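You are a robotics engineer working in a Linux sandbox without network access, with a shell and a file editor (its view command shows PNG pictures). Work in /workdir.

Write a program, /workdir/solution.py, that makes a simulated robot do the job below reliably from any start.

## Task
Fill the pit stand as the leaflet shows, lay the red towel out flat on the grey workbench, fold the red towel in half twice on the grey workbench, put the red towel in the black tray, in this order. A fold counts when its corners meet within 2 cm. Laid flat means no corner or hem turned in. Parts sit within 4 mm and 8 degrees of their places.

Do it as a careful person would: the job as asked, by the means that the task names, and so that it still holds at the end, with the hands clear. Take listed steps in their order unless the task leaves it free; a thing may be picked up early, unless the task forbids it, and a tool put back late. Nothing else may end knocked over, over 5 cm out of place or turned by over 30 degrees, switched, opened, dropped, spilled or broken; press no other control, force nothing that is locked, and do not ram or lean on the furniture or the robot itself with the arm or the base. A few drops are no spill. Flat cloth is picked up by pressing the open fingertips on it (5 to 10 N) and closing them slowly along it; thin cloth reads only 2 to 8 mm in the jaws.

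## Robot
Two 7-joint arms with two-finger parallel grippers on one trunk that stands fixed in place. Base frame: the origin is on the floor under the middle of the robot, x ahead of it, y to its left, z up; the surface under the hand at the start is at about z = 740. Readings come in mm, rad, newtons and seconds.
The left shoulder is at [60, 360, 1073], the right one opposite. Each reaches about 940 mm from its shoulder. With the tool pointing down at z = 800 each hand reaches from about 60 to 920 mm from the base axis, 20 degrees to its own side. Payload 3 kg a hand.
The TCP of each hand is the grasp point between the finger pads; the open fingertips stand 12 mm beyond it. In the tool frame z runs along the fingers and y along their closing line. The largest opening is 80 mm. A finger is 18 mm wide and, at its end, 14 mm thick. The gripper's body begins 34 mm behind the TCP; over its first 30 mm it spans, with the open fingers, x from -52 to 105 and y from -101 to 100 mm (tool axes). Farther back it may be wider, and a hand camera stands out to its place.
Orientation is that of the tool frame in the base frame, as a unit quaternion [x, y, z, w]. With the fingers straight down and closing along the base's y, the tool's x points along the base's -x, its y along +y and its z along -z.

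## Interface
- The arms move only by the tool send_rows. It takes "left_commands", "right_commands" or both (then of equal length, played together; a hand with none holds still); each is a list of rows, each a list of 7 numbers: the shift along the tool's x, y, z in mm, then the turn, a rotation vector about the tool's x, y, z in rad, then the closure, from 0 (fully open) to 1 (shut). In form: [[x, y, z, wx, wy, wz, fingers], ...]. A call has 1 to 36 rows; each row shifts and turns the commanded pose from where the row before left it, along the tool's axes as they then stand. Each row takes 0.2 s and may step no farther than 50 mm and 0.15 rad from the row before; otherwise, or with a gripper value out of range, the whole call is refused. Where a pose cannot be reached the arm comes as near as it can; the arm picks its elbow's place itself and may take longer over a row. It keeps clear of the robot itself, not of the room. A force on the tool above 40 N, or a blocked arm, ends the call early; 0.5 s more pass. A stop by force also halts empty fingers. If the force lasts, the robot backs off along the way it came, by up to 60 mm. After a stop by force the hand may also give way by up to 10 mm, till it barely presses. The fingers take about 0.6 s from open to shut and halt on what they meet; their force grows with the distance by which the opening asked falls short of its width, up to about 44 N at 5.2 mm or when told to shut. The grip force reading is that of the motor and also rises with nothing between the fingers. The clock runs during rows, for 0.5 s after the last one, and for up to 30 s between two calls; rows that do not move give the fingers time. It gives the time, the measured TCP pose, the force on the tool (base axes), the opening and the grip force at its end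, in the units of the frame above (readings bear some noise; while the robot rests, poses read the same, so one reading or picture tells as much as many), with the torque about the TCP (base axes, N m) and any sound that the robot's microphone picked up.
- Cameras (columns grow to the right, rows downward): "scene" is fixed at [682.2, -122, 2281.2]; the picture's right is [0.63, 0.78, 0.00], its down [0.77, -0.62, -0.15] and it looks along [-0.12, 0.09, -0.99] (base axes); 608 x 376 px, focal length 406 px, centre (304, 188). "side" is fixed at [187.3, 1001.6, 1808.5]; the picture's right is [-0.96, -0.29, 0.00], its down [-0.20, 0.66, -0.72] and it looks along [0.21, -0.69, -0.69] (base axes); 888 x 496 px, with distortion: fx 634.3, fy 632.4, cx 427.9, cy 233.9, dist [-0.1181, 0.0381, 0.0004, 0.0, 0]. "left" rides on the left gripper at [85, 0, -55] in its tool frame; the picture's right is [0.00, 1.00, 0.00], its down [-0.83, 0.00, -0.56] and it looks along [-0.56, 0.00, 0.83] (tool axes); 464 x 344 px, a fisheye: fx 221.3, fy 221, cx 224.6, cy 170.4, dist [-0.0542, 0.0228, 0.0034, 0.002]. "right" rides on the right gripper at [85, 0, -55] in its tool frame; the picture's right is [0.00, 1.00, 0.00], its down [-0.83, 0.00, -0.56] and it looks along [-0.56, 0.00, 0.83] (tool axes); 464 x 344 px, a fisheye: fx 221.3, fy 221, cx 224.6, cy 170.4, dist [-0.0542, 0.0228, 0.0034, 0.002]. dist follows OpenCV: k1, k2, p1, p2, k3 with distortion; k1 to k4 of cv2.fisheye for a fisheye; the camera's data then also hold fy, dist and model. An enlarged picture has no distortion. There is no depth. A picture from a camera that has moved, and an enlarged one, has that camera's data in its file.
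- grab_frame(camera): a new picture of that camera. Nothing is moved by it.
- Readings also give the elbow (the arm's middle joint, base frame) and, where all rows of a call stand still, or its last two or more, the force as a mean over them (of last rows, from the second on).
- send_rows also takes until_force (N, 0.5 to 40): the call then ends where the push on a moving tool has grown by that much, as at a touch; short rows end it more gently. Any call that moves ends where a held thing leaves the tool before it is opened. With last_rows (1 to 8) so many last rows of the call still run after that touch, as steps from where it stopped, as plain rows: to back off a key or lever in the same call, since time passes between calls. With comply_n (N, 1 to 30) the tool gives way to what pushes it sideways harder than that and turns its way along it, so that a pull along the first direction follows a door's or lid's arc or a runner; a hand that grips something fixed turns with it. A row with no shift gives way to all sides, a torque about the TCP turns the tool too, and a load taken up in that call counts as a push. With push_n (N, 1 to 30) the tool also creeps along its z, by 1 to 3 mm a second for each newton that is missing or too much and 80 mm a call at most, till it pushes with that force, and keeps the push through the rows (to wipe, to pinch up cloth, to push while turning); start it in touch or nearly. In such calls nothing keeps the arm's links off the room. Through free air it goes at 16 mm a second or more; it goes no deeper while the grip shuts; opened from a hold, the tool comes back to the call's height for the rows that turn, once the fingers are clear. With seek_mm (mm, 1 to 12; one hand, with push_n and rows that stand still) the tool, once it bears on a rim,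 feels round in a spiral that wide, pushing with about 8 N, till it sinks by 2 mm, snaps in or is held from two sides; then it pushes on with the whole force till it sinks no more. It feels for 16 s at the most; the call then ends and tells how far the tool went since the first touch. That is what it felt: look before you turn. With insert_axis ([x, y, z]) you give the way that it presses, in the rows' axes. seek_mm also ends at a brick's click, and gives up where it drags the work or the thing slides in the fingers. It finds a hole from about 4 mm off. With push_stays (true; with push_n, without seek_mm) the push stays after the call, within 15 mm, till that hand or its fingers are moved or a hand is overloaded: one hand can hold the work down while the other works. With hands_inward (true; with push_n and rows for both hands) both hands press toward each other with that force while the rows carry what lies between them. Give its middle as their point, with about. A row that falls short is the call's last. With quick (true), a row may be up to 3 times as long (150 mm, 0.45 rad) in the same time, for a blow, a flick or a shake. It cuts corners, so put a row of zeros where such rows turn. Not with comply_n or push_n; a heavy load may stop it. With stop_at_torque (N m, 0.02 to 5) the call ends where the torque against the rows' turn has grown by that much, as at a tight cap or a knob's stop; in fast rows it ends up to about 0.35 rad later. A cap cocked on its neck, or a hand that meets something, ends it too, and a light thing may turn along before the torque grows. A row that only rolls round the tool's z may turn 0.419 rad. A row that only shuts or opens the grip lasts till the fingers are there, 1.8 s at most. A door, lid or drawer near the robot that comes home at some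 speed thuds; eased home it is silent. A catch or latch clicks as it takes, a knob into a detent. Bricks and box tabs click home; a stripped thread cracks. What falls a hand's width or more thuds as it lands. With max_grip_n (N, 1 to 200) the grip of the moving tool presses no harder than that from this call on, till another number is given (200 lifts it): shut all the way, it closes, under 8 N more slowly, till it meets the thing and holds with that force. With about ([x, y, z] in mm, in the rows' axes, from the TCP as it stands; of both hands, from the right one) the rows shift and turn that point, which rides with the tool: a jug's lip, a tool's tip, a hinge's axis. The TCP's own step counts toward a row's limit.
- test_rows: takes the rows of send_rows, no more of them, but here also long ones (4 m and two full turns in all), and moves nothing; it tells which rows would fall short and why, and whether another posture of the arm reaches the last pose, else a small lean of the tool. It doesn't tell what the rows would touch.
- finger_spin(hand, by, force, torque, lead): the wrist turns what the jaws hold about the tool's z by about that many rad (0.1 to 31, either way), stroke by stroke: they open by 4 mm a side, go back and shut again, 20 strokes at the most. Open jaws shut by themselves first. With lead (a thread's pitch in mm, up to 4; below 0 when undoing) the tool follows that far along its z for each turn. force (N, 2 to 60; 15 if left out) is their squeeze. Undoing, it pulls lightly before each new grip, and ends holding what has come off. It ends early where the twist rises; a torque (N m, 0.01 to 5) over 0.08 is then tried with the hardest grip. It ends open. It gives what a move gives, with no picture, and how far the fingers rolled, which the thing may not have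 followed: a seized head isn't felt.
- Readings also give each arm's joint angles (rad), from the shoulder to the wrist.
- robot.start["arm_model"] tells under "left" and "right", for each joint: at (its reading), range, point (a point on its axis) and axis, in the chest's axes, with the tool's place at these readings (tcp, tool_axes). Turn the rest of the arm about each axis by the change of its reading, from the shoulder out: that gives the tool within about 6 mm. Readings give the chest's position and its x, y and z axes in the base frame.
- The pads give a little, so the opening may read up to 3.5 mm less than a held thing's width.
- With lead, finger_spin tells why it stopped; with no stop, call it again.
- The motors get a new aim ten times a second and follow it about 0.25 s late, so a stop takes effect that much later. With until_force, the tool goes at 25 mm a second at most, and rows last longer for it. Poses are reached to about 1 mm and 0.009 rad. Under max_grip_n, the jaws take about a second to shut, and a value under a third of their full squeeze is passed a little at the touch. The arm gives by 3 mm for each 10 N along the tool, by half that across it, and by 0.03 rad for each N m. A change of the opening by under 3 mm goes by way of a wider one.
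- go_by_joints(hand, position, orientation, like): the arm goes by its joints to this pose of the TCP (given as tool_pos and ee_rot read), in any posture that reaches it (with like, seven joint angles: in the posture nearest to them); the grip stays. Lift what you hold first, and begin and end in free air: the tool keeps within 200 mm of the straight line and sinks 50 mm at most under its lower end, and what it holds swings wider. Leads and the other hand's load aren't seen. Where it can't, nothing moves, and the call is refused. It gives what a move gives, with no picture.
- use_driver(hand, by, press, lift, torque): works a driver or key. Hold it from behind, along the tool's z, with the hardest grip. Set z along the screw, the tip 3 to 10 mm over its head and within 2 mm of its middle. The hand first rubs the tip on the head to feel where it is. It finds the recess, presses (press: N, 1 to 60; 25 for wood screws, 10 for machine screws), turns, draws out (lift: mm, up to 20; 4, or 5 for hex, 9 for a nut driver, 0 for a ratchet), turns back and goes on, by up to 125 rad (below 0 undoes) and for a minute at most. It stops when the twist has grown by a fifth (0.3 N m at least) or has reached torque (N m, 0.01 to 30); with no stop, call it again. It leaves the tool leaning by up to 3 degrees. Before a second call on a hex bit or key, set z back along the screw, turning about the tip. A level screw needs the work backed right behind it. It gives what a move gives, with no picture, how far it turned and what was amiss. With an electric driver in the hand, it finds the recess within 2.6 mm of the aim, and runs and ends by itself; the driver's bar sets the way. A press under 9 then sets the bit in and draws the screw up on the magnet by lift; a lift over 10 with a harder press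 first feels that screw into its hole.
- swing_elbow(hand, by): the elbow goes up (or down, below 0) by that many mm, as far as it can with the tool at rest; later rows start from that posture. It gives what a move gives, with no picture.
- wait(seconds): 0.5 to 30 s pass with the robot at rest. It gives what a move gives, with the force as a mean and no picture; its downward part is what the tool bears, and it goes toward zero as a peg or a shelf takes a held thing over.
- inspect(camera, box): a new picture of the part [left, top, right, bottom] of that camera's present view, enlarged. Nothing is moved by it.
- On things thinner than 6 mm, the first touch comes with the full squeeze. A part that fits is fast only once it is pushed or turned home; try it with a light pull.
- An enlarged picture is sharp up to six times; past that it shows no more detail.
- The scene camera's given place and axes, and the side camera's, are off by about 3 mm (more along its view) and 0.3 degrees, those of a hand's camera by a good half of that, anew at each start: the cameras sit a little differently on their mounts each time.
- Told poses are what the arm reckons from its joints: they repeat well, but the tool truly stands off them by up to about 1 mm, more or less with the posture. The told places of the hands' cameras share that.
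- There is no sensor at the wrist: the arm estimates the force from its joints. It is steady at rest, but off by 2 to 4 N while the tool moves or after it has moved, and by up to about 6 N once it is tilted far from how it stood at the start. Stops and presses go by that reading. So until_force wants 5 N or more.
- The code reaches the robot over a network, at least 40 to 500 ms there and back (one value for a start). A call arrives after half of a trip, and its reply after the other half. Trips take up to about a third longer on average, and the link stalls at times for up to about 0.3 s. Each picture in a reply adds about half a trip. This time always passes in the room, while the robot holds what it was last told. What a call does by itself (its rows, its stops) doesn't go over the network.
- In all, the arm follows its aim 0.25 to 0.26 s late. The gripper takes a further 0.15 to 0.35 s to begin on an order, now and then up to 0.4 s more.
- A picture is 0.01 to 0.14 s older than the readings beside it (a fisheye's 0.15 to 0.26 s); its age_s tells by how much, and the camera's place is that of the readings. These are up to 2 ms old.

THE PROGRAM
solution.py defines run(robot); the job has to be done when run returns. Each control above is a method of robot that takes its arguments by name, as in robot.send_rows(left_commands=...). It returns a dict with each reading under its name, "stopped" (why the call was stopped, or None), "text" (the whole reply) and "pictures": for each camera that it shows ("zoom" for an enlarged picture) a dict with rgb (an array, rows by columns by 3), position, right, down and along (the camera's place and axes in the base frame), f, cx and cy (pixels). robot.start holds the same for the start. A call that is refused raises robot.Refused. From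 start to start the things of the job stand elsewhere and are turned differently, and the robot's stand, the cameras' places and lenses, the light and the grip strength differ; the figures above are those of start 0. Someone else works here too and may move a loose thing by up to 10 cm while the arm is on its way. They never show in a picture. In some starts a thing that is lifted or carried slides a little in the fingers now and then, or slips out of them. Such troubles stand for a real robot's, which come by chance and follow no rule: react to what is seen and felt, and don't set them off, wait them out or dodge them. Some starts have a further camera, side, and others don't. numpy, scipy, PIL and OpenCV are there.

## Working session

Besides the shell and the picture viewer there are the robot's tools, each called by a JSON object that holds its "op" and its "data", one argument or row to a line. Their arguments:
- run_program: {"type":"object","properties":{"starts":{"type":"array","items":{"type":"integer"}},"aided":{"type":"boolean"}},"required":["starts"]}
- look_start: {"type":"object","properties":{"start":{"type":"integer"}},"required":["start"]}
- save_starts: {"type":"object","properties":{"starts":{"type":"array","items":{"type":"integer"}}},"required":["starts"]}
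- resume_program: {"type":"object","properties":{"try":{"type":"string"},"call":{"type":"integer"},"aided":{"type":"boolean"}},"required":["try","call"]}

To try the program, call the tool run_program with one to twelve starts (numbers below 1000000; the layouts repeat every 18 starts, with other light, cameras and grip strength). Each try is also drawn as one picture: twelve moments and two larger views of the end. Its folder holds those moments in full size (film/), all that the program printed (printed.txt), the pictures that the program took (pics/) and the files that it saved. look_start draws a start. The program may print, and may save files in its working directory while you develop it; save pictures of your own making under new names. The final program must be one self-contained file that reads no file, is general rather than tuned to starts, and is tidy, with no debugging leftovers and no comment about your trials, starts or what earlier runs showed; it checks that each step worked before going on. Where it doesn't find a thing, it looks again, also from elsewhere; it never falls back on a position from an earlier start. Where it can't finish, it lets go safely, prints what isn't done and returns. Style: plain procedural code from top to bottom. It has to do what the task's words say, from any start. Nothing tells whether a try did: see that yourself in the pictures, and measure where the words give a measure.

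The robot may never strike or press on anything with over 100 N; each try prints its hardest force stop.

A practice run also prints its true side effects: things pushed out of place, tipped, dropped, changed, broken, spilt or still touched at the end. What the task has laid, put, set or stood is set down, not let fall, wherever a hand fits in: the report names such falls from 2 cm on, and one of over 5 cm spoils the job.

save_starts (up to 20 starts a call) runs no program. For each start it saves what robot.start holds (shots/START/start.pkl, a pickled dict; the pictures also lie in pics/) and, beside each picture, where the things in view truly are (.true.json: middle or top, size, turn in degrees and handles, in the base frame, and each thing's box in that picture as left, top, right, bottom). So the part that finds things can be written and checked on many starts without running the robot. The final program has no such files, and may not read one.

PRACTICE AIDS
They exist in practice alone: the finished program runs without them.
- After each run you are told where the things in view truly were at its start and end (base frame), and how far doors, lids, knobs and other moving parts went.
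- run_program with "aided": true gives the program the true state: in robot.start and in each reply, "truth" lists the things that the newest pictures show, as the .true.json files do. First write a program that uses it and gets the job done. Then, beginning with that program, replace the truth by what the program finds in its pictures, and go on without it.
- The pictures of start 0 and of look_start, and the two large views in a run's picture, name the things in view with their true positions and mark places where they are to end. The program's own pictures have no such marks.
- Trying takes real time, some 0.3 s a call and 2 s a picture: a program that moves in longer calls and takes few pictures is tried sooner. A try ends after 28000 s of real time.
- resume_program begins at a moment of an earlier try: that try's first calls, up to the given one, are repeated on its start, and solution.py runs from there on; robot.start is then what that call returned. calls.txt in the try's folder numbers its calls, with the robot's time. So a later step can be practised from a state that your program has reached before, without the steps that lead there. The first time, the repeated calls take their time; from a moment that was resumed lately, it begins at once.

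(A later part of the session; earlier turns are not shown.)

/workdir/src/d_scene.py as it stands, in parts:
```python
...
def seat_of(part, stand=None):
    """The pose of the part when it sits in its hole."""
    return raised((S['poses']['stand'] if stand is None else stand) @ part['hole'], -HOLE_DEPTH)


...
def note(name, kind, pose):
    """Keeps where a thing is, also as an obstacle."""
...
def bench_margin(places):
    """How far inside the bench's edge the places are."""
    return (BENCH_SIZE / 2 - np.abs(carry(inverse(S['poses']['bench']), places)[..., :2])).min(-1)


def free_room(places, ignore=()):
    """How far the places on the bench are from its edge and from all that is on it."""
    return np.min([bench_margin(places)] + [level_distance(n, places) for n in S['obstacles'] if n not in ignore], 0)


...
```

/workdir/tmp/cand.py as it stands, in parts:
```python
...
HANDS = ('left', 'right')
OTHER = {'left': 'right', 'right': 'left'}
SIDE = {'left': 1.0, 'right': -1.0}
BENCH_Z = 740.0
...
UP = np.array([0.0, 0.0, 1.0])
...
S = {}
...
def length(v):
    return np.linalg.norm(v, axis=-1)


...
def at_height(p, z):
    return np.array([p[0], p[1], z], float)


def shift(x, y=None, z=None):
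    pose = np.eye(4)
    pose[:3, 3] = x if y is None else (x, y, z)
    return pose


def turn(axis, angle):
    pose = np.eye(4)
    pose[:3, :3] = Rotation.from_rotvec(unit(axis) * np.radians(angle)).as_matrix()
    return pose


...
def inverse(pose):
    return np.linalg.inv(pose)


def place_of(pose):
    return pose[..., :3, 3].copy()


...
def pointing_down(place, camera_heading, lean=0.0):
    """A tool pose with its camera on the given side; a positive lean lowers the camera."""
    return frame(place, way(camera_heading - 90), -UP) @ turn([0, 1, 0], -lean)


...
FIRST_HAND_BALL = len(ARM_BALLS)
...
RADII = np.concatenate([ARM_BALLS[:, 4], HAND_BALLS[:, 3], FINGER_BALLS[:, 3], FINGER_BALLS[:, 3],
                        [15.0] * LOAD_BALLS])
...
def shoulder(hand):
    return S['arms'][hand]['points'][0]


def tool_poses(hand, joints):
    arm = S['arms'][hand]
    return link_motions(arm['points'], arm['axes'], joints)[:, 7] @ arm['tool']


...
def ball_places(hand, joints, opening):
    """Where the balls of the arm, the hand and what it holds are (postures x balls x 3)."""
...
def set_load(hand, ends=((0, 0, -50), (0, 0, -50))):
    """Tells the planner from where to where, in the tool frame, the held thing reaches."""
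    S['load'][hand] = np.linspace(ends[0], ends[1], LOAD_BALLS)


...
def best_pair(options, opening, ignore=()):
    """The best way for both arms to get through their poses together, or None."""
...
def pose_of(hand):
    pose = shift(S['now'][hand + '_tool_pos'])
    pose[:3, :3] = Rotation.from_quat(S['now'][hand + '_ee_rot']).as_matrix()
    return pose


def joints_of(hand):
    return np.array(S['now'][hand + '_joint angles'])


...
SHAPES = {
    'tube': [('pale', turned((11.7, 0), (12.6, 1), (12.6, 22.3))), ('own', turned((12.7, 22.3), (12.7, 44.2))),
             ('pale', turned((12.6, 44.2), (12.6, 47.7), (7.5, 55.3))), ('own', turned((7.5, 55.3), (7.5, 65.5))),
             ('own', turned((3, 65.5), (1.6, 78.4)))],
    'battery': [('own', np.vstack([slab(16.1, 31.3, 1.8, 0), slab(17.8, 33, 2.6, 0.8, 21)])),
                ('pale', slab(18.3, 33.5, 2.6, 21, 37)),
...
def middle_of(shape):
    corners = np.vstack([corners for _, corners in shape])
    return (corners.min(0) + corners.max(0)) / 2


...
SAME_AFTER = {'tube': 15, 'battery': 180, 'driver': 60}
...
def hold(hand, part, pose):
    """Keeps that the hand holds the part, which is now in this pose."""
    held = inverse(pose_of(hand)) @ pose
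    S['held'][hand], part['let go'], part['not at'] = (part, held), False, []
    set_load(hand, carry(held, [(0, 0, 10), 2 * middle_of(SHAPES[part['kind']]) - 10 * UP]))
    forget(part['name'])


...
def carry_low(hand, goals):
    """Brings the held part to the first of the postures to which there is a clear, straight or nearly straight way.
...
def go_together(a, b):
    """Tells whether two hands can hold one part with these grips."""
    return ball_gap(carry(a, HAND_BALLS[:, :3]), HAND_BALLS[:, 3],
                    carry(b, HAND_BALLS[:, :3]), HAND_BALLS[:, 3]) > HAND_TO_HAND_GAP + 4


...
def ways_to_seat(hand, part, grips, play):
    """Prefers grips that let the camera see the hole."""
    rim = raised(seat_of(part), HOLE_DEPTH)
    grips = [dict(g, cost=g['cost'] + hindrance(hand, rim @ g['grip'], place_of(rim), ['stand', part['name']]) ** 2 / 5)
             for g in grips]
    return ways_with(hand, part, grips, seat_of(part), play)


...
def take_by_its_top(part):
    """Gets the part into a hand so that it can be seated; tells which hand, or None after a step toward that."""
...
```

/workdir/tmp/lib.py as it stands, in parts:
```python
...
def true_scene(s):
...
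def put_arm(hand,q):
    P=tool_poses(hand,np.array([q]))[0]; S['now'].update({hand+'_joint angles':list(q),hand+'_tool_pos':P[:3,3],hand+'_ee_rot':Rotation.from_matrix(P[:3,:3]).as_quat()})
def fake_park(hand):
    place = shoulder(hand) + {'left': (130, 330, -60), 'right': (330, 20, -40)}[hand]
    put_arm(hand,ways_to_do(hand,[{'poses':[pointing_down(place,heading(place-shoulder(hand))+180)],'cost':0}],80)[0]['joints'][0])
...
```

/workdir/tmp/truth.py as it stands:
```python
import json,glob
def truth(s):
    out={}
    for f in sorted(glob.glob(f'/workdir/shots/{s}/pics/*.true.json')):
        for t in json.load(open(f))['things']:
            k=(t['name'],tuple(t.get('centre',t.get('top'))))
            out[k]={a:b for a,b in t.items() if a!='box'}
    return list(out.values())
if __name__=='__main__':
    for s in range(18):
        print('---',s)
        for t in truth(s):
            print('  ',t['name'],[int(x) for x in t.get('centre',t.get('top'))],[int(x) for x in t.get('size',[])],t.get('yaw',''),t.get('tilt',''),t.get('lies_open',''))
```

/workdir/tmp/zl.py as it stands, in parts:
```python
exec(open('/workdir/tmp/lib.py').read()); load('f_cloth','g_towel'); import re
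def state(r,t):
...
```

```bash
cd /workdir; cat > tmp/z17.py <<'E'
exec(open('/workdir/tmp/lib.py').read())
import copy
def pick(hand,part,w):
    put_arm(hand,w['joints'][-1]); S['now'][hand+'_width']=16; hold(hand,part,S['poses'][part['name']]); put_arm(hand,w['joints'][2]); return True
def risk(hand,qs):
    q=np.concatenate([np.linspace(a,b,6) for a,b in zip(qs,qs[1:])]); part,held=S['held'][hand]
    c=place_of(tool_poses(hand,q)@held@shift(middle_of(SHAPES[part['kind']])))
    return np.mean(0.5*np.exp(-np.maximum(bench_margin(c),0)/(0.4*(c[:,2]-740))))
def go_through(hand,P):
    R.append(risk(hand,[joints_of(hand),*P])); put_arm(hand,P[-1])
def rise(h): pass
def travel(h,q): R.append(0.3); put_arm(h,q)
def deep_place(w):
    places = np.array([(x, y, BENCH_Z) for x in range(380, 621, 15) for y in range(-150, 181, 15)])
    far = np.max([length((places - shoulder(hand))[:, :2]) for hand in HANDS], 0)
    return places[np.argmax(np.minimum(free_room(places), 110) - 0.25 * np.abs(far - 580)+w*np.minimum(bench_margin(places),250))]
CF=[(0,165),(.4,165),(.4,130),(.4,105)]
def hand_over(giver,grips):
    global R
    taker=OTHER[giver]; part,held=S['held'][giver]; outward=-np.sign(held[0,2]); now=dict(S['now']); o=''
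    grips=[g for g in grips if go_together(inverse(held), g['grip'])] or grips
    for w,h in CF:
        S['now']=dict(now); S['held'].clear(); set_load(taker); hold(giver,part,pose_of(giver)@held)
        place,plans=at_height(deep_place(w),740+h),[]
        for bearing, lean in itertools.product((0, -20, 20), (45, 58)):
            tool = pointing_down(place, outward * SIDE[giver] * 90 + bearing, outward * lean)
            takes = [dict(g, poses=[tool @ held @ shift(0, 0, 55) @ g['grip']] + 2 * [tool @ held @ g['grip']]) for g in grips]
            plans.append(best_pair({giver: [{'poses': [tool, tool, tool @ shift(0, 0, -70)], 'cost': 0}], taker: takes}, 45.0))
        if not any(plans): o+=' | NONE'; continue
        plan=min(filter(None,plans),key=lambda p:p['cost']); R=[]
        low=min((ball_places(a,plan[a]['joints'],45.)[:,FIRST_HAND_BALL-6:,2]-RADII[FIRST_HAND_BALL-6:]).min() for a in HANDS)-740
        carry_low(giver,3*[plan[giver]['joints'][0]])
        pose=pose_of(giver)@held; put_arm(taker,plan[taker]['joints'][-1]); S['now'][taker+'_width']=16; S['held'].clear(); set_load(giver); hold(taker,part,pose); fake_park(giver)
        gr=[{'grip': turn(UP, spin) @ inverse(S['held'][taker][1]), 'cost': 0} for spin in range(0, 360, SAME_AFTER[part['kind']])]
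        ways=ways_to_seat(taker,part,gr,3.0)
        if ways: carry_low(taker,ways[0]['joints'][2::-1])
        o+=' | %d,%d c%.0f low%.0f '%(*place[:2],plan['cost'],low)+'/'.join('%.0f'%(100*r) for r in R)
    print(s,part['name'][:4],giver[0],int(outward),o,flush=True)
def put_down(h,p): pass
for s in map(int,sys.argv[1:]):
    true_scene(s)
    for p in S['parts']:
        fake_park('right'); fake_park('left')
        if p['colour'] in ('purple','silver') or (p['kind']!='driver' and S['poses'][p['name']][2,2]<.9):
            try: take_by_its_top(p)
            except Exception as e: print(s,p['name'],repr(e))
        p['seated']=True; note(p['name'],p['kind'],seat_of(p)); S['held'].clear(); set_load('left'); set_load('right')
E
export OMP_NUM_THREADS=1; timeout 100 python3 tmp/z17.py 1 2 0 12 16 8 > tmp/o1 2>&1 & timeout 100 python3 tmp/z17.py 3 5 15 17 9 10; wait; cat tmp/o1
```

```text
3 purp r -1  | 515,0 c9 low117 0/7 | 515,0 c9 low117 0/7 | 515,0 c9 low82 0/6 | 515,0 c9 low57 0/5
3 silv l 1  | 515,0 c6 low101 0/4 | 515,0 c6 low101 0/4 | 515,0 c7 low66 0/3 | 515,0 c7 low41 0/3
5 purp r 1  | 515,0 c10 low120 0/8 | 515,0 c10 low120 0/8 | 515,0 c10 low85 0/7 | 515,0 c10 low60 0/7
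5 silv l 1  | 515,0 c6 low101 0/7 | 515,0 c6 low101 0/7 | 515,0 c6 low66 0/6 | 515,0 c6 low41 0/6
15 purp r 1  | 410,-105 c8 low101 1/11 | 515,-45 c8 low115 0/4 | 515,-45 c8 low80 0/5 | 515,-45 c8 low55 0/5
15 silv r -1  | 410,-105 c8 low119 1/8 | 515,-45 c8 low119 0/4 | 515,-45 c8 low84 0/4 | 515,-45 c8 low59 0/3
17 purp r 1  | 425,-90 c6 low120 1/4 | 515,-45 c6 low120 0/2 | 515,-45 c6 low85 0/1 | 515,-45 c6 low60 0/1
17 silv r 1  | 425,-90 c8 low120 1/7 | 515,-45 c8 low120 0/4 | 515,-45 c8 low85 0/4 | 515,-45 c8 low60 0/4
9 purp r -1  | 515,0 c12 low116 0/6 | 515,0 c12 low116 0/6 | 515,0 c12 low81 0/6 | 515,0 c12 low56 0/6
9 silv r -1  | 515,0 c12 low116 0/4 | 515,0 c12 low116 0/4 | 515,0 c12 low81 0/3 | 515,0 c12 low56 0/2
10 purp l 1  | 515,0 c8 low101 0/7 | 515,0 c8 low101 0/7 | 515,0 c8 low66 0/6 | 515,0 c8 low41 0/5
10 silv l 1  | 515,0 c6 low101 0/7 | 515,0 c6 low101 0/7 | 515,0 c6 low66 0/6 | 515,0 c6 low41 0/5
1 purp r 1  | 485,-30 c6 low120 1/13 | 605,-45 c6 low120 0/6 | 605,-45 c6 low85 0/5 | 605,-45 c6 low60 0/5
1 silv r 1  | 485,-30 c7 low120 1/8 | 605,-45 c7 low120 0/5 | 605,-45 c7 low85 0/4 | 605,-45 c7 low60 0/3
2 purp l 1  | 515,0 c10 low120 1/6 | 605,0 c10 low120 0/6 | 605,0 c10 low85 0/5 | 605,0 c10 low60 0/4
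2 silv l 1  | 515,0 c6 low101 1/8 | 605,0 c6 low101 0/7 | 605,0 c6 low66 0/6 | 605,0 c6 low41 0/5
0 purp r 1  | 515,0 c8 low120 0/8 | 560,0 c8 low120 0/5 | 560,0 c8 low85 0/8 | 560,0 c8 low60 0/7
0 silv r 1  | 515,0 c8 low120 0/6 | 560,0 c8 low120 0/5 | 560,0 c8 low85 0/4 | 560,0 c8 low60 0/3
12 blac r 1  | 515,0 c7 low121 1/6 | 605,0 c7 low121 0/3 | 605,0 c7 low86 0/2 | 605,0 c7 low61 0/2
12 purp l 1  | 515,0 c5 low101 1/4 | 605,0 c5 low101 0/2 | 605,0 c5 low66 0/1 | 605,0 c5 low41 0/1
12 silv r -1  | 515,0 c7 low119 1/6 | 605,0 c7 low119 0/1 | 605,0 c7 low84 0/0 | 605,0 c7 low59 0/0
16 blac l 1  | 515,0 c7 low101 1/3 | 560,0 c7 low101 0/2 | 560,0 c7 low66 0/1 | 560,0 c7 low41 0/1
16 purp r 1  | 515,0 c8 low120 0/8 | 560,0 c8 low120 0/5 | 560,0 c8 low85 0/7 | 560,0 c8 low60 0/7
16 silv r 1  | 515,0 c8 low120 0/5 | 560,0 c8 low120 0/4 | 560,0 c8 low85 0/3 | 560,0 c8 low60 0/3
8 silv l 1  | 485,30 c6 low101 1/9 | 605,30 c6 low101 0/3 | 605,30 c6 low66 0/2 | 605,30 c6 low41 0/2
```

```bash
cd /workdir && ls src && grep -n "shared_place\|BENCH_Z + 165\|def bench_margin" src/*.py && cat tmp/z17.py && cat tmp/ed.py && cat final
```

```text
a_core.py
b_cam.py
c_fit.py
d_scene.py
dev.py
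e_stand.py
f_cloth.py
g_towel.py
h_run.py
shim.py
x0.py
x1.py
x2.py
x3.py
x4.py
x5.py
x6.py
x7.py
src/d_scene.py:101:def bench_margin(places):
src/e_stand.py:229:def shared_place():
src/e_stand.py:239:    distance = np.minimum(length((places - away_from)[:, :2]), length(places - shared_place()))
src/e_stand.py:277:    place, plans = at_height(shared_place(), BENCH_Z + 165), []
src/e_stand.py:340:                - far / 12 * (1 + onward @ unit(shared_place() - middle)) + 40 * (part['kind'] == 'tube' and bearing % 180 > 0))
src/e_stand.py:378:                put_down(hand, shared_place() if moved is part else spare_place(centre_of(part)))
src/e_stand.py:559:        put_down(hand, shared_place())
src/g_towel.py:140:            tool = shift(at_height(shared_place() - place_of(pose_of(hand)), 0)) @ pose_of(hand)
exec(open('/workdir/tmp/lib.py').read())
import copy
def pick(hand,part,w):
    put_arm(hand,w['joints'][-1]); S['now'][hand+'_width']=16; hold(hand,part,S['poses'][part['name']]); put_arm(hand,w['joints'][2]); return True
def risk(hand,qs):
    q=np.concatenate([np.linspace(a,b,6) for a,b in zip(qs,qs[1:])]); part,held=S['held'][hand]
    c=place_of(tool_poses(hand,q)@held@shift(middle_of(SHAPES[part['kind']])))
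    return np.mean(0.5*np.exp(-np.maximum(bench_margin(c),0)/(0.4*(c[:,2]-740))))
def go_through(hand,P):
    R.append(risk(hand,[joints_of(hand),*P])); put_arm(hand,P[-1])
def rise(h): pass
def travel(h,q): R.append(0.3); put_arm(h,q)
def deep_place(w):
    places = np.array([(x, y, BENCH_Z) for x in range(380, 621, 15) for y in range(-150, 181, 15)])
    far = np.max([length((places - shoulder(hand))[:, :2]) for hand in HANDS], 0)
    return places[np.argmax(np.minimum(free_room(places), 110) - 0.25 * np.abs(far - 580)+w*np.minimum(bench_margin(places),250))]
CF=[(0,165),(.4,165),(.4,130),(.4,105)]
def hand_over(giver,grips):
    global R
    taker=OTHER[giver]; part,held=S['held'][giver]; outward=-np.sign(held[0,2]); now=dict(S['now']); o=''
    grips=[g for g in grips if go_together(inverse(held), g['grip'])] or grips
    for w,h in CF:
        S['now']=dict(now); S['held'].clear(); set_load(taker); hold(giver,part,pose_of(giver)@held)
        place,plans=at_height(deep_place(w),740+h),[]
        for bearing, lean in itertools.product((0, -20, 20), (45, 58)):
            tool = pointing_down(place, outward * SIDE[giver] * 90 + bearing, outward * lean)
            takes = [dict(g, poses=[tool @ held @ shift(0, 0, 55) @ g['grip']] + 2 * [tool @ held @ g['grip']]) for g in grips]
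            plans.append(best_pair({giver: [{'poses': [tool, tool, tool @ shift(0, 0, -70)], 'cost': 0}], taker: takes}, 45.0))
        if not any(plans): o+=' | NONE'; continue
        plan=min(filter(None,plans),key=lambda p:p['cost']); R=[]
        low=min((ball_places(a,plan[a]['joints'],45.)[:,FIRST_HAND_BALL-6:,2]-RADII[FIRST_HAND_BALL-6:]).min() for a in HANDS)-740
        carry_low(giver,3*[plan[giver]['joints'][0]])
        pose=pose_of(giver)@held; put_arm(taker,plan[taker]['joints'][-1]); S['now'][taker+'_width']=16; S['held'].clear(); set_load(giver); hold(taker,part,pose); fake_park(giver)
        gr=[{'grip': turn(UP, spin) @ inverse(S['held'][taker][1]), 'cost': 0} for spin in range(0, 360, SAME_AFTER[part['kind']])]
        ways=ways_to_seat(taker,part,gr,3.0)
        if ways: carry_low(taker,ways[0]['joints'][2::-1])
        o+=' | %d,%d c%.0f low%.0f '%(*place[:2],plan['cost'],low)+'/'.join('%.0f'%(100*r) for r in R)
    print(s,part['name'][:4],giver[0],int(outward),o,flush=True)
def put_down(h,p): pass
for s in map(int,sys.argv[1:]):
    true_scene(s)
    for p in S['parts']:
        fake_park('right'); fake_park('left')
        if p['colour'] in ('purple','silver') or (p['kind']!='driver' and S['poses'][p['name']][2,2]<.9):
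            try: take_by_its_top(p)
            except Exception as e: print(s,p['name'],repr(e))
        p['seated']=True; note(p['name'],p['kind'],seat_of(p)); S['held'].clear(); set_load('left'); set_load('right')
def edit(path):
    global s,p
    if 'p' in globals(): open(p,'w').write(s)
    p=path and '/workdir/src/'+path+'.py'
    if p: s=open(p).read()
def rep(a,b,n=1):
    global s
    assert s.count(a)>=1,a
    s=s.replace(a,b) if n==0 else s.replace(a,b,n)
def between(a,b,new):
    global s
    i=s.index(a); j=s.index(b,i) if b else len(s); s=s[:i]+new+s[j:]
#!/usr/bin/env python3
# builds the clean solution.py
import ast,re,sys
s=''.join(open(f'/workdir/src/{p}.py').read() for p in 'a_core b_cam c_fit d_scene e_stand f_cloth g_towel h_run'.split())
s=s.replace(" lean=(side, lean),","")
L=s.split('\n'); drop=set()
for n in ast.walk(ast.parse(s)):
    t=ast.get_source_segment(s,n) if isinstance(n,(ast.Expr,ast.Assign)) and re.match(r"\s*(log\(|tw\(|S\['(score|plan)'\] =)",L[n.lineno-1]) else None
    if t: drop|=set(range(n.lineno-1,n.end_lineno))
s='\n'.join(l for i,l in enumerate(L) if i not in drop)
assert not re.search(r"(?<![.\w])(log|tw|peek|err|open)\(|PAR\b|truth|S\['score|S\['plan",s)
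compile(s,'solution','exec'); open(sys.argv[1] if sys.argv[1:] else '/workdir/solution.py','w').write(s); print(s.count('\n'),'lines; longest',max(map(len,s.split('\n'))))
```

```bash
cd /workdir && cat src/e_stand.py
```

```text
# ---------------------------------------------------------------- holding parts

# How far from its foot a part is gripped: from its top end, from its side, and a driver that stands on its head.
END_GRIP = {'tube': 47.0, 'battery': 45.0, 'driver': 80.0}
SIDE_GRIP = {'tube': 14.0, 'battery': 13.0, 'driver': 47.0}
SHAFT_GRIP = 12.0
# Where else a lying part may be gripped, if something lies close beside it.
SPARE_GRIPS = {'tube': (4, 34, 48), 'battery': (4, 36, 54), 'driver': (65, 80, 88, 22, 12, 4)}
# The turn about its axis after which a part looks the same.
SAME_AFTER = {'tube': 15, 'battery': 180, 'driver': 60}
# How freely a part shifts along and turns about the axes of the tool that holds it.
IN_THE_FINGERS = {'tube': np.array([6, 6, 6, .01, .2, .002]), 'battery': np.array([6, 6, 6, .01, .2, .05]),
                  'driver': np.array([6, 6, 6, .03, .2, .01])}
LIFT = 125.0
LOW_LIFT = LIFT / 3
PLAY = 13.0
OVER_PARTS = 240.0


def thickness(part, held):
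    """How wide the part is between the fingers, given its pose in the tool frame."""
    shape, height = SHAPES[part['kind']], inverse(held)[2, 3]
    pieces = [corners for _, corners in shape if corners[:, 2].min() < height + 12] or [shape[0][1]]
    return float(np.ptp(carry(held, np.vstack(pieces))[:, 1]))


def fingers_of(hand):
    finger = np.array([(x * wide, y, z) for x in (-1, 1) for z, wide, thick in ((12, 9.5, 14), (-34, 11, 26))
                       for y in (width_of(hand) / 2, width_of(hand) / 2 + thick)])
    return [carry(pose_of(hand), finger * (1, side, 1)) for side in (-1, 1)]


def hold(hand, part, pose):
    """Keeps that the hand holds the part, which is now in this pose."""
    held = inverse(pose_of(hand)) @ pose
    S['held'][hand], part['let go'], part['not at'] = (part, held), False, []
    set_load(hand, carry(held, [(0, 0, 10), 2 * middle_of(SHAPES[part['kind']]) - 10 * UP]))
    forget(part['name'])


def check_hold(hand):
    part, held = S['held'][hand]
    if not thickness(part, held) - 9 < width_of(hand) < thickness(part, held) + 5:
        raise Trouble(f'the {part["name"]} is not in the {hand} hand')


def grip(hand, part, pose):
    """Shuts the fingers on the part, which is in this pose."""
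    hold(hand, part, pose)
    if move({hand: [0.0]}, may_stop=True):
        move({hand: [0.0]})
    check_hold(hand)


def let_go(hand, by=PLAY):
    move({hand: [width_of(hand) + by]}, may_stop=True)
    S['held'].pop(hand, None)
    set_load(hand)


def find_in_hand(hand, view):
    """The pose of the held part, which may have slid or swung in the fingers, as the hand's camera sees it."""
    part, held = S['held'][hand]
    shape, tool = SHAPES[part['kind']], pose_of(hand)
    slips = [tool @ turn([0, 1, 0], swing) @ held @ shift(0, 0, slid) for swing in range(-32, 33, 8) for slid in (-16, -8, 0, 8)]
    starts = [(tool @ held, 0.8), (tool @ held, 2.5)] + [(p, 1.2) for p in best_matches(view, shape, part['colour'], slips, 0.7)]
    fits = [refine(view, shape, start, IN_THE_FINGERS[part['kind']], spread, tool, fingers_of(hand)) for start, spread in starts]
    pose, share = max(fits, key=lambda fit: fit[1] - 0.005 * apart(part['kind'], fit[0], tool @ held))
    S['score'] = [round(f[1], 2) for f in fits]
    if share < 0.45:
        raise Trouble(f'the {part["name"]} is not seen in the {hand} hand')
    hold(hand, part, pose)
    return pose


def look_at_held(hand):
    check_hold(hand)
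    part, held = S['held'][hand]
    solid = solid_of(part['kind'], pose_of(hand) @ held)
    return find_in_hand(hand, look(hand, np.vstack([solid + 15 * axis for axis in np.vstack([np.eye(3), -np.eye(3)])])))


def carry_low(hand, goals):
    """Brings the held part to the first of the postures to which there is a clear, straight or nearly straight way.

    The postures begin with the lowest, so that a part that slips falls no farther than need be.
    """
    arm, pose = S['arms'][hand], pose_of(hand)
    for (steps_up, goal), aside in itertools.product(enumerate(goals), (0, 60, -60)):
        direct = np.linspace(joints_of(hand), goal, 5)
        poses = tool_poses(hand, direct)
        begin = place_of(raised(pose, np.clip(poses[-1, 2, 3] - pose[2, 3], 0, steps_up * LOW_LIFT)))
        across = unit(np.cross(UP, place_of(poses[-1]) - begin))
        poses[:, :3, 3] = np.linspace(begin, place_of(poses[-1]), 5) + np.outer((0, .8, 1, .8, 0), aside * across)
        postures, good = solve_joints(hand, direct, poses, 6)
        if (good.all() and (postures > arm['low'] - 0.04).all() and (postures < arm['high'] + 0.04).all()
                and joint_way_gap(hand, *postures) > 8):
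            go_through(hand, postures)
            return
    rise(hand)
    travel(hand, goals[-1])


def lower_to_touch(hand, pose, force=6.0):
    """Goes slowly to the pose; tells whether the hand met something on the way."""
    return bool(move({hand: [pose]}, pace=4.0, may_stop=True, until_force=force))


# ---------------------------------------------------------------- picking up and putting down

def end_grips(part):
    """The ways to hold a part from its top end, each with the least cost of seating it so."""
    kind = part['kind']
    spins = {'tube': range(0, 360, 15), 'battery': range(0, 360, 90), 'driver': range(0, 360, 60)}[kind]
    grips = [{'grip': pointing_down([0, 0, END_GRIP[kind]], spin, lean), 'spin': spin, 'lean': lean, 'cost': 0}
             for spin in spins for lean in (0, -12, 12, -24, -34)]
    costs = {}
    for hand in HANDS:
        for seating in ways_to_seat(hand, part, grips, 7.0):
            costs.setdefault((hand, seating['spin'] % SAME_AFTER[kind], seating['lean']), seating['cost'])
    return {hand: [dict(g, cost=costs[key] + abs(g['lean']) / 8) for g in grips
                   for key in [(hand, g['spin'] % SAME_AFTER[kind], g['lean'])] if key in costs] for hand in HANDS}


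def side_grips(part, pose, from_foot):
    """The ways to take a lying part from above, with the camera on the side of its top or of its foot."""
    place = carry(pose, [0, 0, from_foot])
    floor = solid_of(part['kind'], pose)[:, 2].min()
    return [{'grip': inverse(pose) @ pointing_down(at_height(place, max(place[2], floor + 14 + min(abs(lean), 25) / 10)),
                                                   heading(pose[:3, 2]) + end, lean), 'spin': end, 'lean': lean, 'cost': abs(lean) / 5}
            for end in (0, 180) for lean in (22, 12, 0, -12, -25, -40)]


def go_together(a, b):
    """Tells whether two hands can hold one part with these grips."""
    return ball_gap(carry(a, HAND_BALLS[:, :3]), HAND_BALLS[:, 3],
                    carry(b, HAND_BALLS[:, :3]), HAND_BALLS[:, 3]) > HAND_TO_HAND_GAP + 4


def ways_with(hand, part, grips, pose, play=PLAY, ignore=()):
    """The ways to come down on the part in this pose with one of the grips, the best first."""
    ways = []
    widths = [round(thickness(part, inverse(g['grip'])) / 2) * 2 for g in grips]
    for width in set(widths):
        options = [dict(g, poses=[raised(pose @ g['grip'], LIFT), pose @ g['grip']])
                   for g, w in zip(grips, widths) if w == width]
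        ways += ways_to_do(hand, options, width + play, (part['name'], *ignore), S['parked'][OTHER[hand]])
    return sorted(ways, key=lambda w: w['cost'])


def hindrance(hand, tool, point, ignore):
    """A cost for how nearly something stands between the point and the hand's camera."""
    sight = np.linspace(point, place_of(tool @ S['mount'][hand]), 20)[1:]
    return np.clip(20 - min(distance_to(name, sight).min() for name in S['obstacles'] if name not in ignore), 0, 30) / 6


def ways_to_pick(hand, part, pose, grips):
    """Prefers grips that keep off the shirt and let the camera see the part."""
    grips = [dict(g, cost=g['cost'] + hindrance(hand, raised(pose @ g['grip'], LIFT), centre_of(part), [part['name']]))
             for g in grips]
    return (ways_with(hand, part, grips, pose)
            or [dict(w, cost=w['cost'] + 8, snug=True) for w in ways_with(hand, part, grips, pose, 6.0, ['shirt', 'towel'])])


def ways_to_seat(hand, part, grips, play):
    """Prefers grips that let the camera see the hole."""
    rim = raised(seat_of(part), HOLE_DEPTH)
    grips = [dict(g, cost=g['cost'] + hindrance(hand, rim @ g['grip'], place_of(rim), ['stand', part['name']]) ** 2 / 5)
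             for g in grips]
    return ways_with(hand, part, grips, seat_of(part), play)


def alike(kind, pose):
    """The poses in which a resting part looks as it does in this one."""
    step = 180 if kind == 'battery' else 3 if abs(pose[2, 2]) > 0.9 else 360
    return [turned_on_the_spot(kind, pose, spin) for spin in range(0, 360, step)]


def neighbours(part, within):
    loose = [p for p in S['parts'] if p is not part and p['name'] in S['poses'] and not p['seated']]
    return [p for p in loose if length(centre_of(p) - centre_of(part)) < within]


def look_at_part(hand, part):
    """Finds the part and its neighbours anew from close by; tells how far it is from where it was thought to be."""
    before, centre = S['poses'][part['name']], centre_of(part)
    view = look(hand, box_corners(centre, (150, 150, 70)))
    for other in neighbours(part, 70):
        pose = find_part(view, other, centre_of(other), 12)
        if pose is not None:
            note(other['name'], other['kind'], pose)
    pose = find_part(view, part, centre, lenience=0.1)
    if pose is None:
        pose = find_part(chart(hand, (centre[:2] - 220).astype(int), (centre[:2] + 220).astype(int), 1.6), part)
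    if pose is None:
        forget(part['name'])
        part['not at'].append(before)
        raise Trouble(f'the {part["name"]} is no longer where it was')
    pose = min(alike(part['kind'], pose), key=lambda p: angle_between(p, before))
    note(part['name'], part['kind'], pose)
    return apart(part['kind'], pose, before)


def hover_over(hand, part, way_in):
    """Brings the hand over the part; tells whether that still lies as was planned for."""
    park(OTHER[hand])
    rise(hand)
    travel(hand, way_in['joints'][0])
    return look_at_part(hand, part) < 9


def pick(hand, part, way_in):
    """Takes the part up; False, with nothing touched, if it lies otherwise than was planned for."""
    if not hover_over(hand, part, way_in):
        return False
    pose = S['poses'][part['name']]
    tool, width = pose @ way_in['grip'], thickness(part, inverse(way_in['grip']))
    S['opening'][hand] = width + (7.0 if way_in.get('snug') else PLAY)
    move({hand: [raised(tool, LIFT - 20), raised_to(tool, solid_of(part['kind'], pose)[:, 2].max() + 24)]}, pace=20.0)
    lower_to_touch(hand, tool, 8.0)
    if pose_of(hand)[2, 3] > tool[2, 3] + 8:
        raise Trouble(f'the hand met something on its way down to the {part["name"]}')
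    grip(hand, part, pose)
    move({hand: [raised(tool, LOW_LIFT)]}, pace=12.0)
    look_at_held(hand)
    return True


def shared_place():
    """The place on the bench that is most free and well within the reach of both hands."""
    places = np.array([(x, y, BENCH_Z) for x in range(380, 621, 15) for y in range(-150, 181, 15)])
    far = np.max([length((places - shoulder(hand))[:, :2]) for hand in HANDS], 0)
    return places[np.argmax(np.minimum(free_room(places), 110) - 0.25 * np.abs(far - 580))]


def spare_place(away_from):
    """A free place, within the left hand's reach, where a part is in nobody's way."""
    places = np.array([(x, y, BENCH_Z) for x in range(330, 720, 15) for y in range(-150, 620, 15)])
    distance = np.minimum(length((places - away_from)[:, :2]), length(places - shared_place()))
    reach = length((places - shoulder('left'))[:, :2])
    return places[np.argmax(3 * np.minimum(free_room(places), 70) + np.minimum(distance, 220) - 0.2 * np.abs(reach - 500))]


def put_down(hand, place):
    """Sets the held part down: upright if it is held so, else with its foot toward the right arm."""
    park(OTHER[hand])
    rise(hand)
    part, held = S['held'][hand]
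    axis = held[:3, 2]
    endwise = abs(axis[2]) > 0.7
    square = -45 if endwise and part['kind'] == 'driver' else wrap(np.degrees(np.arctan2(-axis[0], -axis[2])), 90)
    options = []
    for camera, lean in itertools.product(range(0, 360, 20), (square, -40, -20, 0)):
        tool = pointing_down(place, camera, lean)
        solid = solid_of(part['kind'], tool @ held)
        tool = shift(place - at_height((solid.min(0) + solid.max(0)) / 2, solid[:, 2].min())) @ tool
        askew = wrap(heading((tool @ held)[:3, 2]) - heading(place - shoulder('right')))
        options.append({'poses': [raised(tool, LIFT), tool], 'cost': abs(lean - square) + (not endwise) * abs(askew) / 60})
    tool = go_to_one_of(hand, options, width_of(hand) + PLAY)['poses'][-1]
    check_hold(hand)
    move({hand: [raised(tool, 25)]}, pace=25.0)
    lower_to_touch(hand, raised(tool, -4))
    pose = pose_of(hand) @ held
    let_go(hand)
    move({hand: [raised(tool, LIFT)]}, pace=25.0)
    rests = [rest for rest, _ in RESTS[part['kind']] if rest[2, 2] > -0.9]
    rest = max(rests, key=lambda rest: abs(rest[2, :3] @ pose[2, :3]))
    along = 0 if rest[2, 2] > 0.9 else 2
    note(part['name'], part['kind'], shift(at_height(place_of(pose), BENCH_Z))
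         @ turn(UP, heading(pose[:3, along]) - heading(rest[:3, along])) @ rest)


def hand_over(giver, grips):
    """Passes the part, held by its side, to the other hand, which takes it by its top end with one of the grips."""
    taker = OTHER[giver]
    part, held = S['held'][giver]
    place, plans = at_height(shared_place(), BENCH_Z + 165), []
    outward = -np.sign(held[0, 2])
    grips = [g for g in grips if go_together(inverse(held), g['grip'])] or grips
    for bearing, lean in itertools.product((0, -20, 20), (45, 58)):
        tool = pointing_down(place, outward * SIDE[giver] * 90 + bearing, outward * lean)
        takes = [dict(g, poses=[tool @ held @ shift(0, 0, 55) @ g['grip']] + 2 * [tool @ held @ g['grip']])
                 for g in grips]
        gives = [{'poses': [tool, tool, tool @ shift(0, 0, -70)], 'cost': 0}]
        plans.append(best_pair({giver: gives, taker: takes}, 45.0))
    if not any(plans):
        raise Trouble(f'there is no way to pass the {part["name"]} from hand to hand')
    plan = min(filter(None, plans), key=lambda p: p['cost'])
    carry_low(giver, 3 * [plan[giver]['joints'][0]])
    travel(taker, plan[taker]['joints'][0])
    tool, pose = pose_of(giver), look_at_held(giver)
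    view = look(taker, carry(pose, box_corners(middle_of(SHAPES[part['kind']]), (70, 70, 120))))
    starts = [pose @ shift(0, 0, slid) for slid in (0, -4, 4, -8, 8)]
    fits = [refine(view, SHAPES[part['kind']], start, IN_THE_FINGERS[part['kind']], 1.2, tool, fingers_of(giver))
            for start in [pose] + best_matches(view, SHAPES[part['kind']], part['colour'], starts, 0.7)]
    log('taker', [round(f[1], 2) for f in fits], err(part, pose, tool), [err(part, f[0], tool) for f in fits])
    pose, _ = max(fits + [(pose, 0.5)], key=lambda fit: fit[1] - 0.005 * apart(part['kind'], fit[0], pose))
< truncated lines 298-318 >
...) if pose[2, 2] > 0 else raised(ON_HEAD, SHAFT_GRIP)
    return [{'grip': upper_end @ pointing_down([0, 0, 0], spin, lean), 'cost': abs(lean) / 8}
            for spin in range(0, 360, 30 if kind == 'tube' else 90) for lean in (0, -15, 15, -30, -42)]


def ways_to_move(part, pose):
    """Each hand's best way to take the part out of this pose, with its cost."""
    return [(w['cost'], hand, w) for hand in HANDS for w in ways_to_pick(hand, part, pose, grips_to_move(part, pose))[:1]]


def pushes(part):
    """The ways to push a lying part along or across its axis; best where a hand then gets at it, worst where it rolls."""
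    pose, middle, options = S['poses'][part['name']], centre_of(part), []
    solid, ignore = solid_of(part['kind'], pose) - middle, [part['name']] + ['board'] * int(floor_at(middle) > BENCH_Z)
    for bearing, far in itertools.product(range(0, 360, 90), (60, 35)):
        course = shift(middle) @ turn(UP, heading(pose[:3, 2]) + bearing)
        onward, (half, wide, _) = course[:3, 0], (solid @ course[:3, :3]).max(0)
        ahead = [(half + x, side * max(wide - 12, 0), 0) for x in np.linspace(15, far + 5, 6) for side in (-1, 0, 1)]
        room = free_room(carry(course, ahead), ignore).min()
        if room < 3:
            continue
        cost = (gap_cost(room) / 2 - 20 * bool(ways_to_move(part, shift(far * onward) @ pose))
                - far / 12 * (1 + onward @ unit(shared_place() - middle)) + 40 * (part['kind'] == 'tube' and bearing % 180 > 0))
        begin = middle - (half + 20) * onward
        begin[2] = max(floor_at(begin), floor_at(middle)) + 16
        for side, lean in itertools.product((-90, 90), (0, -20, 20, -40)):
            tool = pointing_down(begin, heading(pose[:3, 2]) + side, lean)
            options.append({'poses': [raised(tool, LIFT), tool], 'by': (far + 8) * onward, 'cost': cost + abs(lean) / 10})
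    return options


def push_clear(part):
    """Pushes a lying part with the shut fingers toward where there is more room; False if no hand can."""
    middle, options = centre_of(part), pushes(part) if abs(S['poses'][part['name']][2, 2]) < 0.9 else []
    plans = [(w['cost'], hand, w) for hand in HANDS if options
             for w in ways_to_do(hand, options, 0.0, [part['name'], 'shirt', 'towel'], S['parked'][OTHER[hand]])[:1]]
    if not plans:
        return False
    _, hand, way_in = min(plans, key=lambda plan: plan[0])
    log('push', hand, way_in['by'])
    if hover_over(hand, part, way_in):
        begin = shift(centre_of(part) - middle) @ way_in['poses'][1]
        move({hand: [0.0, raised(begin, 40)]}, pace=20.0)
        if not lower_to_touch(hand, begin, 8.0):
            lower_to_touch(hand, shift(way_in['by']) @ begin, 8.0)
            note(part['name'], part['kind'], shift(0.9 * place_of(pose_of(hand) - begin)) @ S['poses'][part['name']])
        move({hand: [shift(LIFT * UP - 10 * unit(way_in['by'])) @ pose_of(hand), 40.0]}, pace=20.0)
    return True


def make_room_for(part):
    """Moves the part to where both hands get at it, or else moves the loose part that stands nearest to it."""
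    others = neighbours(part, 130)
    others.sort(key=lambda p: length(centre_of(p) - centre_of(part)) - 5 * centre_of(p)[2])
    for moved in [part] + others[:2]:
        plans = ways_to_move(moved, S['poses'][moved['name']])
        if plans:
            _, hand, way_in = min(plans, key=lambda plan: plan[0])
            S['plan'] = [(round(c, 1), a, None, moved['name'], w.get('lean'), w.get('snug')) for c, a, w in plans]
            if pick(hand, moved, way_in):
                put_down(hand, shared_place() if moved is part else spare_place(centre_of(part)))
            return
    if not push_clear(part):
        hand = bring_camera_over(centre_of(part), OVER_PARTS)
        if hand:
            look_at_part(hand, part)
        raise Trouble(f'no hand can get at the {part["name"]}')


def take_by_its_top(part):
    """Gets the part into a hand so that it can be seated; tells which hand, or None after a step toward that."""
    pose, grips = S['poses'][part['name']], end_grips(part)
    plans = []
    for hand, dislike in (('left', 0), ('right', 3)):
        if pose[2, 2] > 0.9:
            plans += [(w['cost'] + dislike, hand, w, hand, pose) for w in ways_to_pick(hand, part, pose, grips[hand])[:1]]
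            continue
        for lying in alike(part['kind'], pose):
            gives = [(give, [g['cost'] for g in grips[hand] if go_together(give['grip'], g['grip'])])
                     for give in side_grips(part, lying, SIDE_GRIP[part['kind']])]
            gives = [dict(give, cost=give['cost'] + min(takes) + dislike) for give, takes in gives if takes]
            plans += [(w['cost'], OTHER[hand], w, hand, lying) for w in ways_to_pick(OTHER[hand], part, lying, gives)[:1]]
    if not plans or pose[2, 2] < -0.9:
        make_room_for(part)
        return None
    _, picker, way_in, seater, pose = min(plans, key=lambda plan: plan[0])
    S['plan'] = [(round(c, 1), a, b, w.get('spin'), w.get('lean'), w.get('snug')) for c, a, w, b, _ in plans]
    note(part['name'], part['kind'], pose)
    if not pick(picker, part, way_in):
        return None
    if seater != picker:
        hand_over(picker, grips[seater])
    return seater


# ---------------------------------------------------------------- seating parts

def held_screens(hand):
    if hand not in S['held']:
        return fingers_of(hand)
    part, held = S['held'][hand]
    return fingers_of(hand) + [carry(pose_of(hand) @ held, corners) for _, corners in SHAPES[part['kind']]]


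def fit_stand(hand, view, pose, reach=0):
    """The pose of the stand near this one, and the share of its edges that the view shows there."""
    def fit(shape, start, slack, spread):
        seated = [solid_of(p['kind'], seat_of(p, start)) for p in S['parts'] if p['seated']]
        return refine(view, shape, start, slack, spread, screens=held_screens(hand) + seated)

    def best(fits):
        return max(fits, key=lambda entry: entry[1] - 0.005 * apart('stand', entry[0], pose))

    rough = pose
    if reach:
        maps = features(view, 'blue', place_of(pose), 1.4)
        _, slid = max((slide_to_match(maps, stand_shape(), pose @ turn(UP, spin), reach) for spin in (-3, -1.5, 0, 1.5, 3)),
                      key=lambda entry: entry[0])
        rough, _ = best(fit(stand_shape(), start, ON_THE_LEVEL, 2.5) for start in (pose, slid))
    mostly_holes = stand_shape() + 2 * stand_shape()[1:]
    return best(fit(mostly_holes, rough @ shift(x, y, 0), np.array([3, 3, .5, 0, 0, .02]), 1.0)
                for x, y in itertools.product((0, -2.2, 2.2), repeat=2))


def look_at_stand(hand):
    """Finds the stand anew from the hand; tells how far it is from where it was thought to be."""
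    before = S['poses']['stand']
    view = look(hand, box_corners(place_of(before), (240, 240, 20)))
    pose, share = fit_stand(hand, view, before, 20)
    if share < 0.72:
        found = find_large(chart(hand, (before[:2, 3] - 250).astype(int), (before[:2, 3] + 250).astype(int), 1.2), 'stand')
        if found is not None:
            found = min(found, found @ turn(UP, 180), key=lambda p: angle_between(p, before))
            view = look(hand, box_corners(place_of(found), (240, 240, 20)))
            pose, share = max((pose, share), fit_stand(hand, view, found, 20), key=lambda fit: fit[1])
    if share < 0.5:
        raise Trouble('the stand is not seen')
    note('stand', 'stand', raised_to(pose, BENCH_Z))
    return apart('stand', pose, before)


def line_up(hand, gap):
    """Brings the foot of the held part over its hole, by pictures that show both; gives the tool's seated pose."""
    part, stand = S['held'][hand][0], S['poses']['stand']
    for attempt in range(6):
        check_hold(hand)
        tool, rim = pose_of(hand), raised(seat_of(part), HOLE_DEPTH)
        view = look(hand, np.vstack([solid_of(part['kind'], tool @ S['held'][hand][1]), carry(rim, ring(52, 0))]))
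        pose = find_in_hand(hand, view)
        stand, share = fit_stand(hand, view, stand)
        if share < 0.35:
            raise Trouble('the stand is not seen under the part')
        seat = seat_of(part, stand)
        spin = heading(pose[:3, 0]) - heading(seat[:3, 0])
        seat = seat @ turn(UP, spin - (0 if part['kind'] == 'tube' else wrap(spin, SAME_AFTER[part['kind']])))
        over = raised(seat, HOLE_DEPTH + gap)
        off = place_of(over - pose)
        log('line_up', off.round(2).tolist(), 'ang %.1f' % angle_between(over, pose), 'share %.2f' % share, S['score'], 'stand', place_of(stand), 'held', place_of(S['held'][hand][1]), S['held'][hand][1][:3,2]*57.3, err(part, pose, tool))
        if length(off[:2]) < 0.8 + 0.2 * attempt and abs(off[2]) < 6 and angle_between(over, pose) < 1 + 0.3 * attempt:
            return shift(off * (1, 1, 0)) @ raised(tool, seat[2, 3] - pose[2, 3])
        tool = over @ inverse(pose) @ tool
        move({hand: [raised(tool, 8), tool]}, pace=10.0)
    raise Trouble(f'the {part["name"]} does not stay over its hole')


def note_seated(part):
    part['seated'] = part['let go'] = True
    note(part['name'], part['kind'], seat_of(part))


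def seen_seated(hand, part):
    """Tells whether the hand's camera sees the part upright and home in its hole."""
    seat = seat_of(part)
    view = look(hand, np.vstack([solid_of(part['kind'], raised(seat, 10)), carry(seat, ring(60, HOLE_DEPTH))]))
    shown = [(paint, np.maximum(corners, (-99, -99, HOLE_DEPTH))) for paint, corners in SHAPES[part['kind']]]
    score, _ = slide_to_match(features(view, part['colour'], place_of(seat), 1.1), shown, seat, 7)
    log('sits %.2f' % score, part['name'])
    return score > (0.25 if part['colour'] == 'silver' else 0.4)


def check_seated(hand, part):
    """Looks whether the part sits, if need be also from right above; if that is not seen, it has to be sought anew."""
    if seen_seated(hand, part):
        return
    seat = seat_of(part)
    for farther_out in (10, 50):
        place = place_of(seat) + farther_out * unit(place_of(seat - S['poses']['stand']))
        if bring_camera_over(place, OVER_PARTS, [hand]) and seen_seated(hand, part):
            return
    part['seated'], part['not at'] = False, [seat]
    forget(part['name'])


def insert(hand):
    """Sets the held part down in its hole and lets go of it."""
    park(OTHER[hand])
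    part = S['held'][hand][0]
    for _ in range(4):
        held = S['held'][hand][1]
        grips = [{'grip': turn(UP, spin) @ inverse(held), 'cost': 0} for spin in range(0, 360, SAME_AFTER[part['kind']])]
        ways = ways_to_seat(hand, part, grips, 3.0)
        if not ways:
            raise Trouble(f'the {part["name"]} cannot be seated as it is held')
        carry_low(hand, ways[0]['joints'][2::-1])
        look_at_held(hand)
        if look_at_stand(hand) < 12 and angle_between(held, S['held'][hand][1]) < 6:
            break
    else:
        raise Trouble('the stand does not keep still')
    seated = seat_of(part) @ ways[0]['grip'] @ held @ inverse(S['held'][hand][1])
    move({hand: [raised_to(seated, pose_of(hand)[2, 3]), raised(seated, HOLE_DEPTH + 8)]}, pace=20.0)
    for attempt in range(4):
        seated = line_up(hand, 4.0)
        move({hand: [raised(seated, HOLE_DEPTH + 2), raised(seated, -4)]}, pace=3.0, may_stop=True, until_force=6.0)
        log('inserted', pose_of(hand)[2, 3] - seated[2, 3], force_on(hand), width_of(hand))
        if pose_of(hand)[2, 3] > seated[2, 3] + 4:
            move({hand: 4 * [0.0]}, may_stop=True, push_n=8.0, seek_mm=3.0 + attempt / 2,
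                 insert_axis=(-pose_of(hand)[2, :3]).tolist())
        if pose_of(hand)[2, 3] < seated[2, 3] + 4:
            break
        move({hand: [raised_to(pose_of(hand), seated[2, 3] + HOLE_DEPTH + 6)]}, pace=8.0)
    else:
        raise Trouble(f'the {part["name"]} does not go into its hole')
    let_go(hand, 8.0)
    note_seated(part)
    move({hand: [raised(pose_of(hand), 30), raised(pose_of(hand), LIFT)]}, pace=20.0, may_stop=True)
    check_seated(hand, part)


def free_hands():
    """Draws both hands back and sets down what they still hold."""
    for hand in HANDS:
        if hand in S['held'] and width_of(hand) < 6:
            let_go(hand, 30.0)
    if length(place_of(pose_of('left') - pose_of('right'))) < 120:
        empty = 'left' if 'right' in S['held'] else 'right'
        let_go(empty)
        move({empty: [pose_of(empty) @ shift(0, 0, -70)]}, may_stop=True)
    for hand in HANDS:
        rise(hand)
    for hand in list(S['held']):
        put_down(hand, shared_place())


def persist(step, recover, *arguments, steps=30):
    """Repeats a step till it tells that it is done; after a trouble it first recovers."""
    S['troubles'], last = 0, None
    for _ in range(steps):
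        try:
            if last:
                recover()
            last = None
            if step(*arguments):
                return
        except Trouble as trouble:
            log('TROUBLE', trouble)
            S['troubles'], last = S['troubles'] + 1, trouble
            if S['troubles'] > 7:
                break
    raise last or Trouble('it did not work in many tries')


def seat_part(part):
    """One step toward getting the part into its hole; tells whether it is there."""
    log('PART', part['name'])
    if part['name'] not in S['poses']:
        survey()
        if part['name'] not in S['poses'] and part['let go']:
            note_seated(part)
            return True
    if part['name'] not in S['poses']:
        part['not at'] = []
        raise Trouble(f'the {part["name"]} is not seen')
    hand = take_by_its_top(part)
    if hand:
        insert(hand)
    return part['seated']


def look_down_on_stand():
    """Finds the stand from close by, and by that how far off the camera is that first saw it."""
    require('bench', 'leaflet', 'stand')
    park('right')
    over = at_height(place_of(S['poses']['stand']), HOVER_Z - 20)
    go_to_one_of('left', [{'poses': [pointing_down(over, camera, lean)], 'cost': abs(lean + 15) / 10}
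                          for camera in range(0, 360, 45) for lean in (0, -15, -30)])
    before = place_of(S['poses']['stand'])
    calibrate('left')
    look_at_stand('left')
    correct_drift(S['seen by'].pop('stand', 'left'), place_of(S['poses']['stand']) - before)
    return True


def fill_stand():
    """Seats the parts in the leaflet's order, looks them over, and then sees to those that do not sit."""
    persist(look_down_on_stand, free_hands)
    for part in S['parts']:
        with contextlib.suppress(Trouble):
            free_hands()
            persist(seat_part, free_hands, part)
    free_hands()
    persist(look_down_on_stand, free_hands)
    for part in S['parts']:
        if part['seated']:
            check_seated('left', part)
    for part in S['parts']:
        if not part['seated']:
            persist(seat_part, free_hands, part)
```

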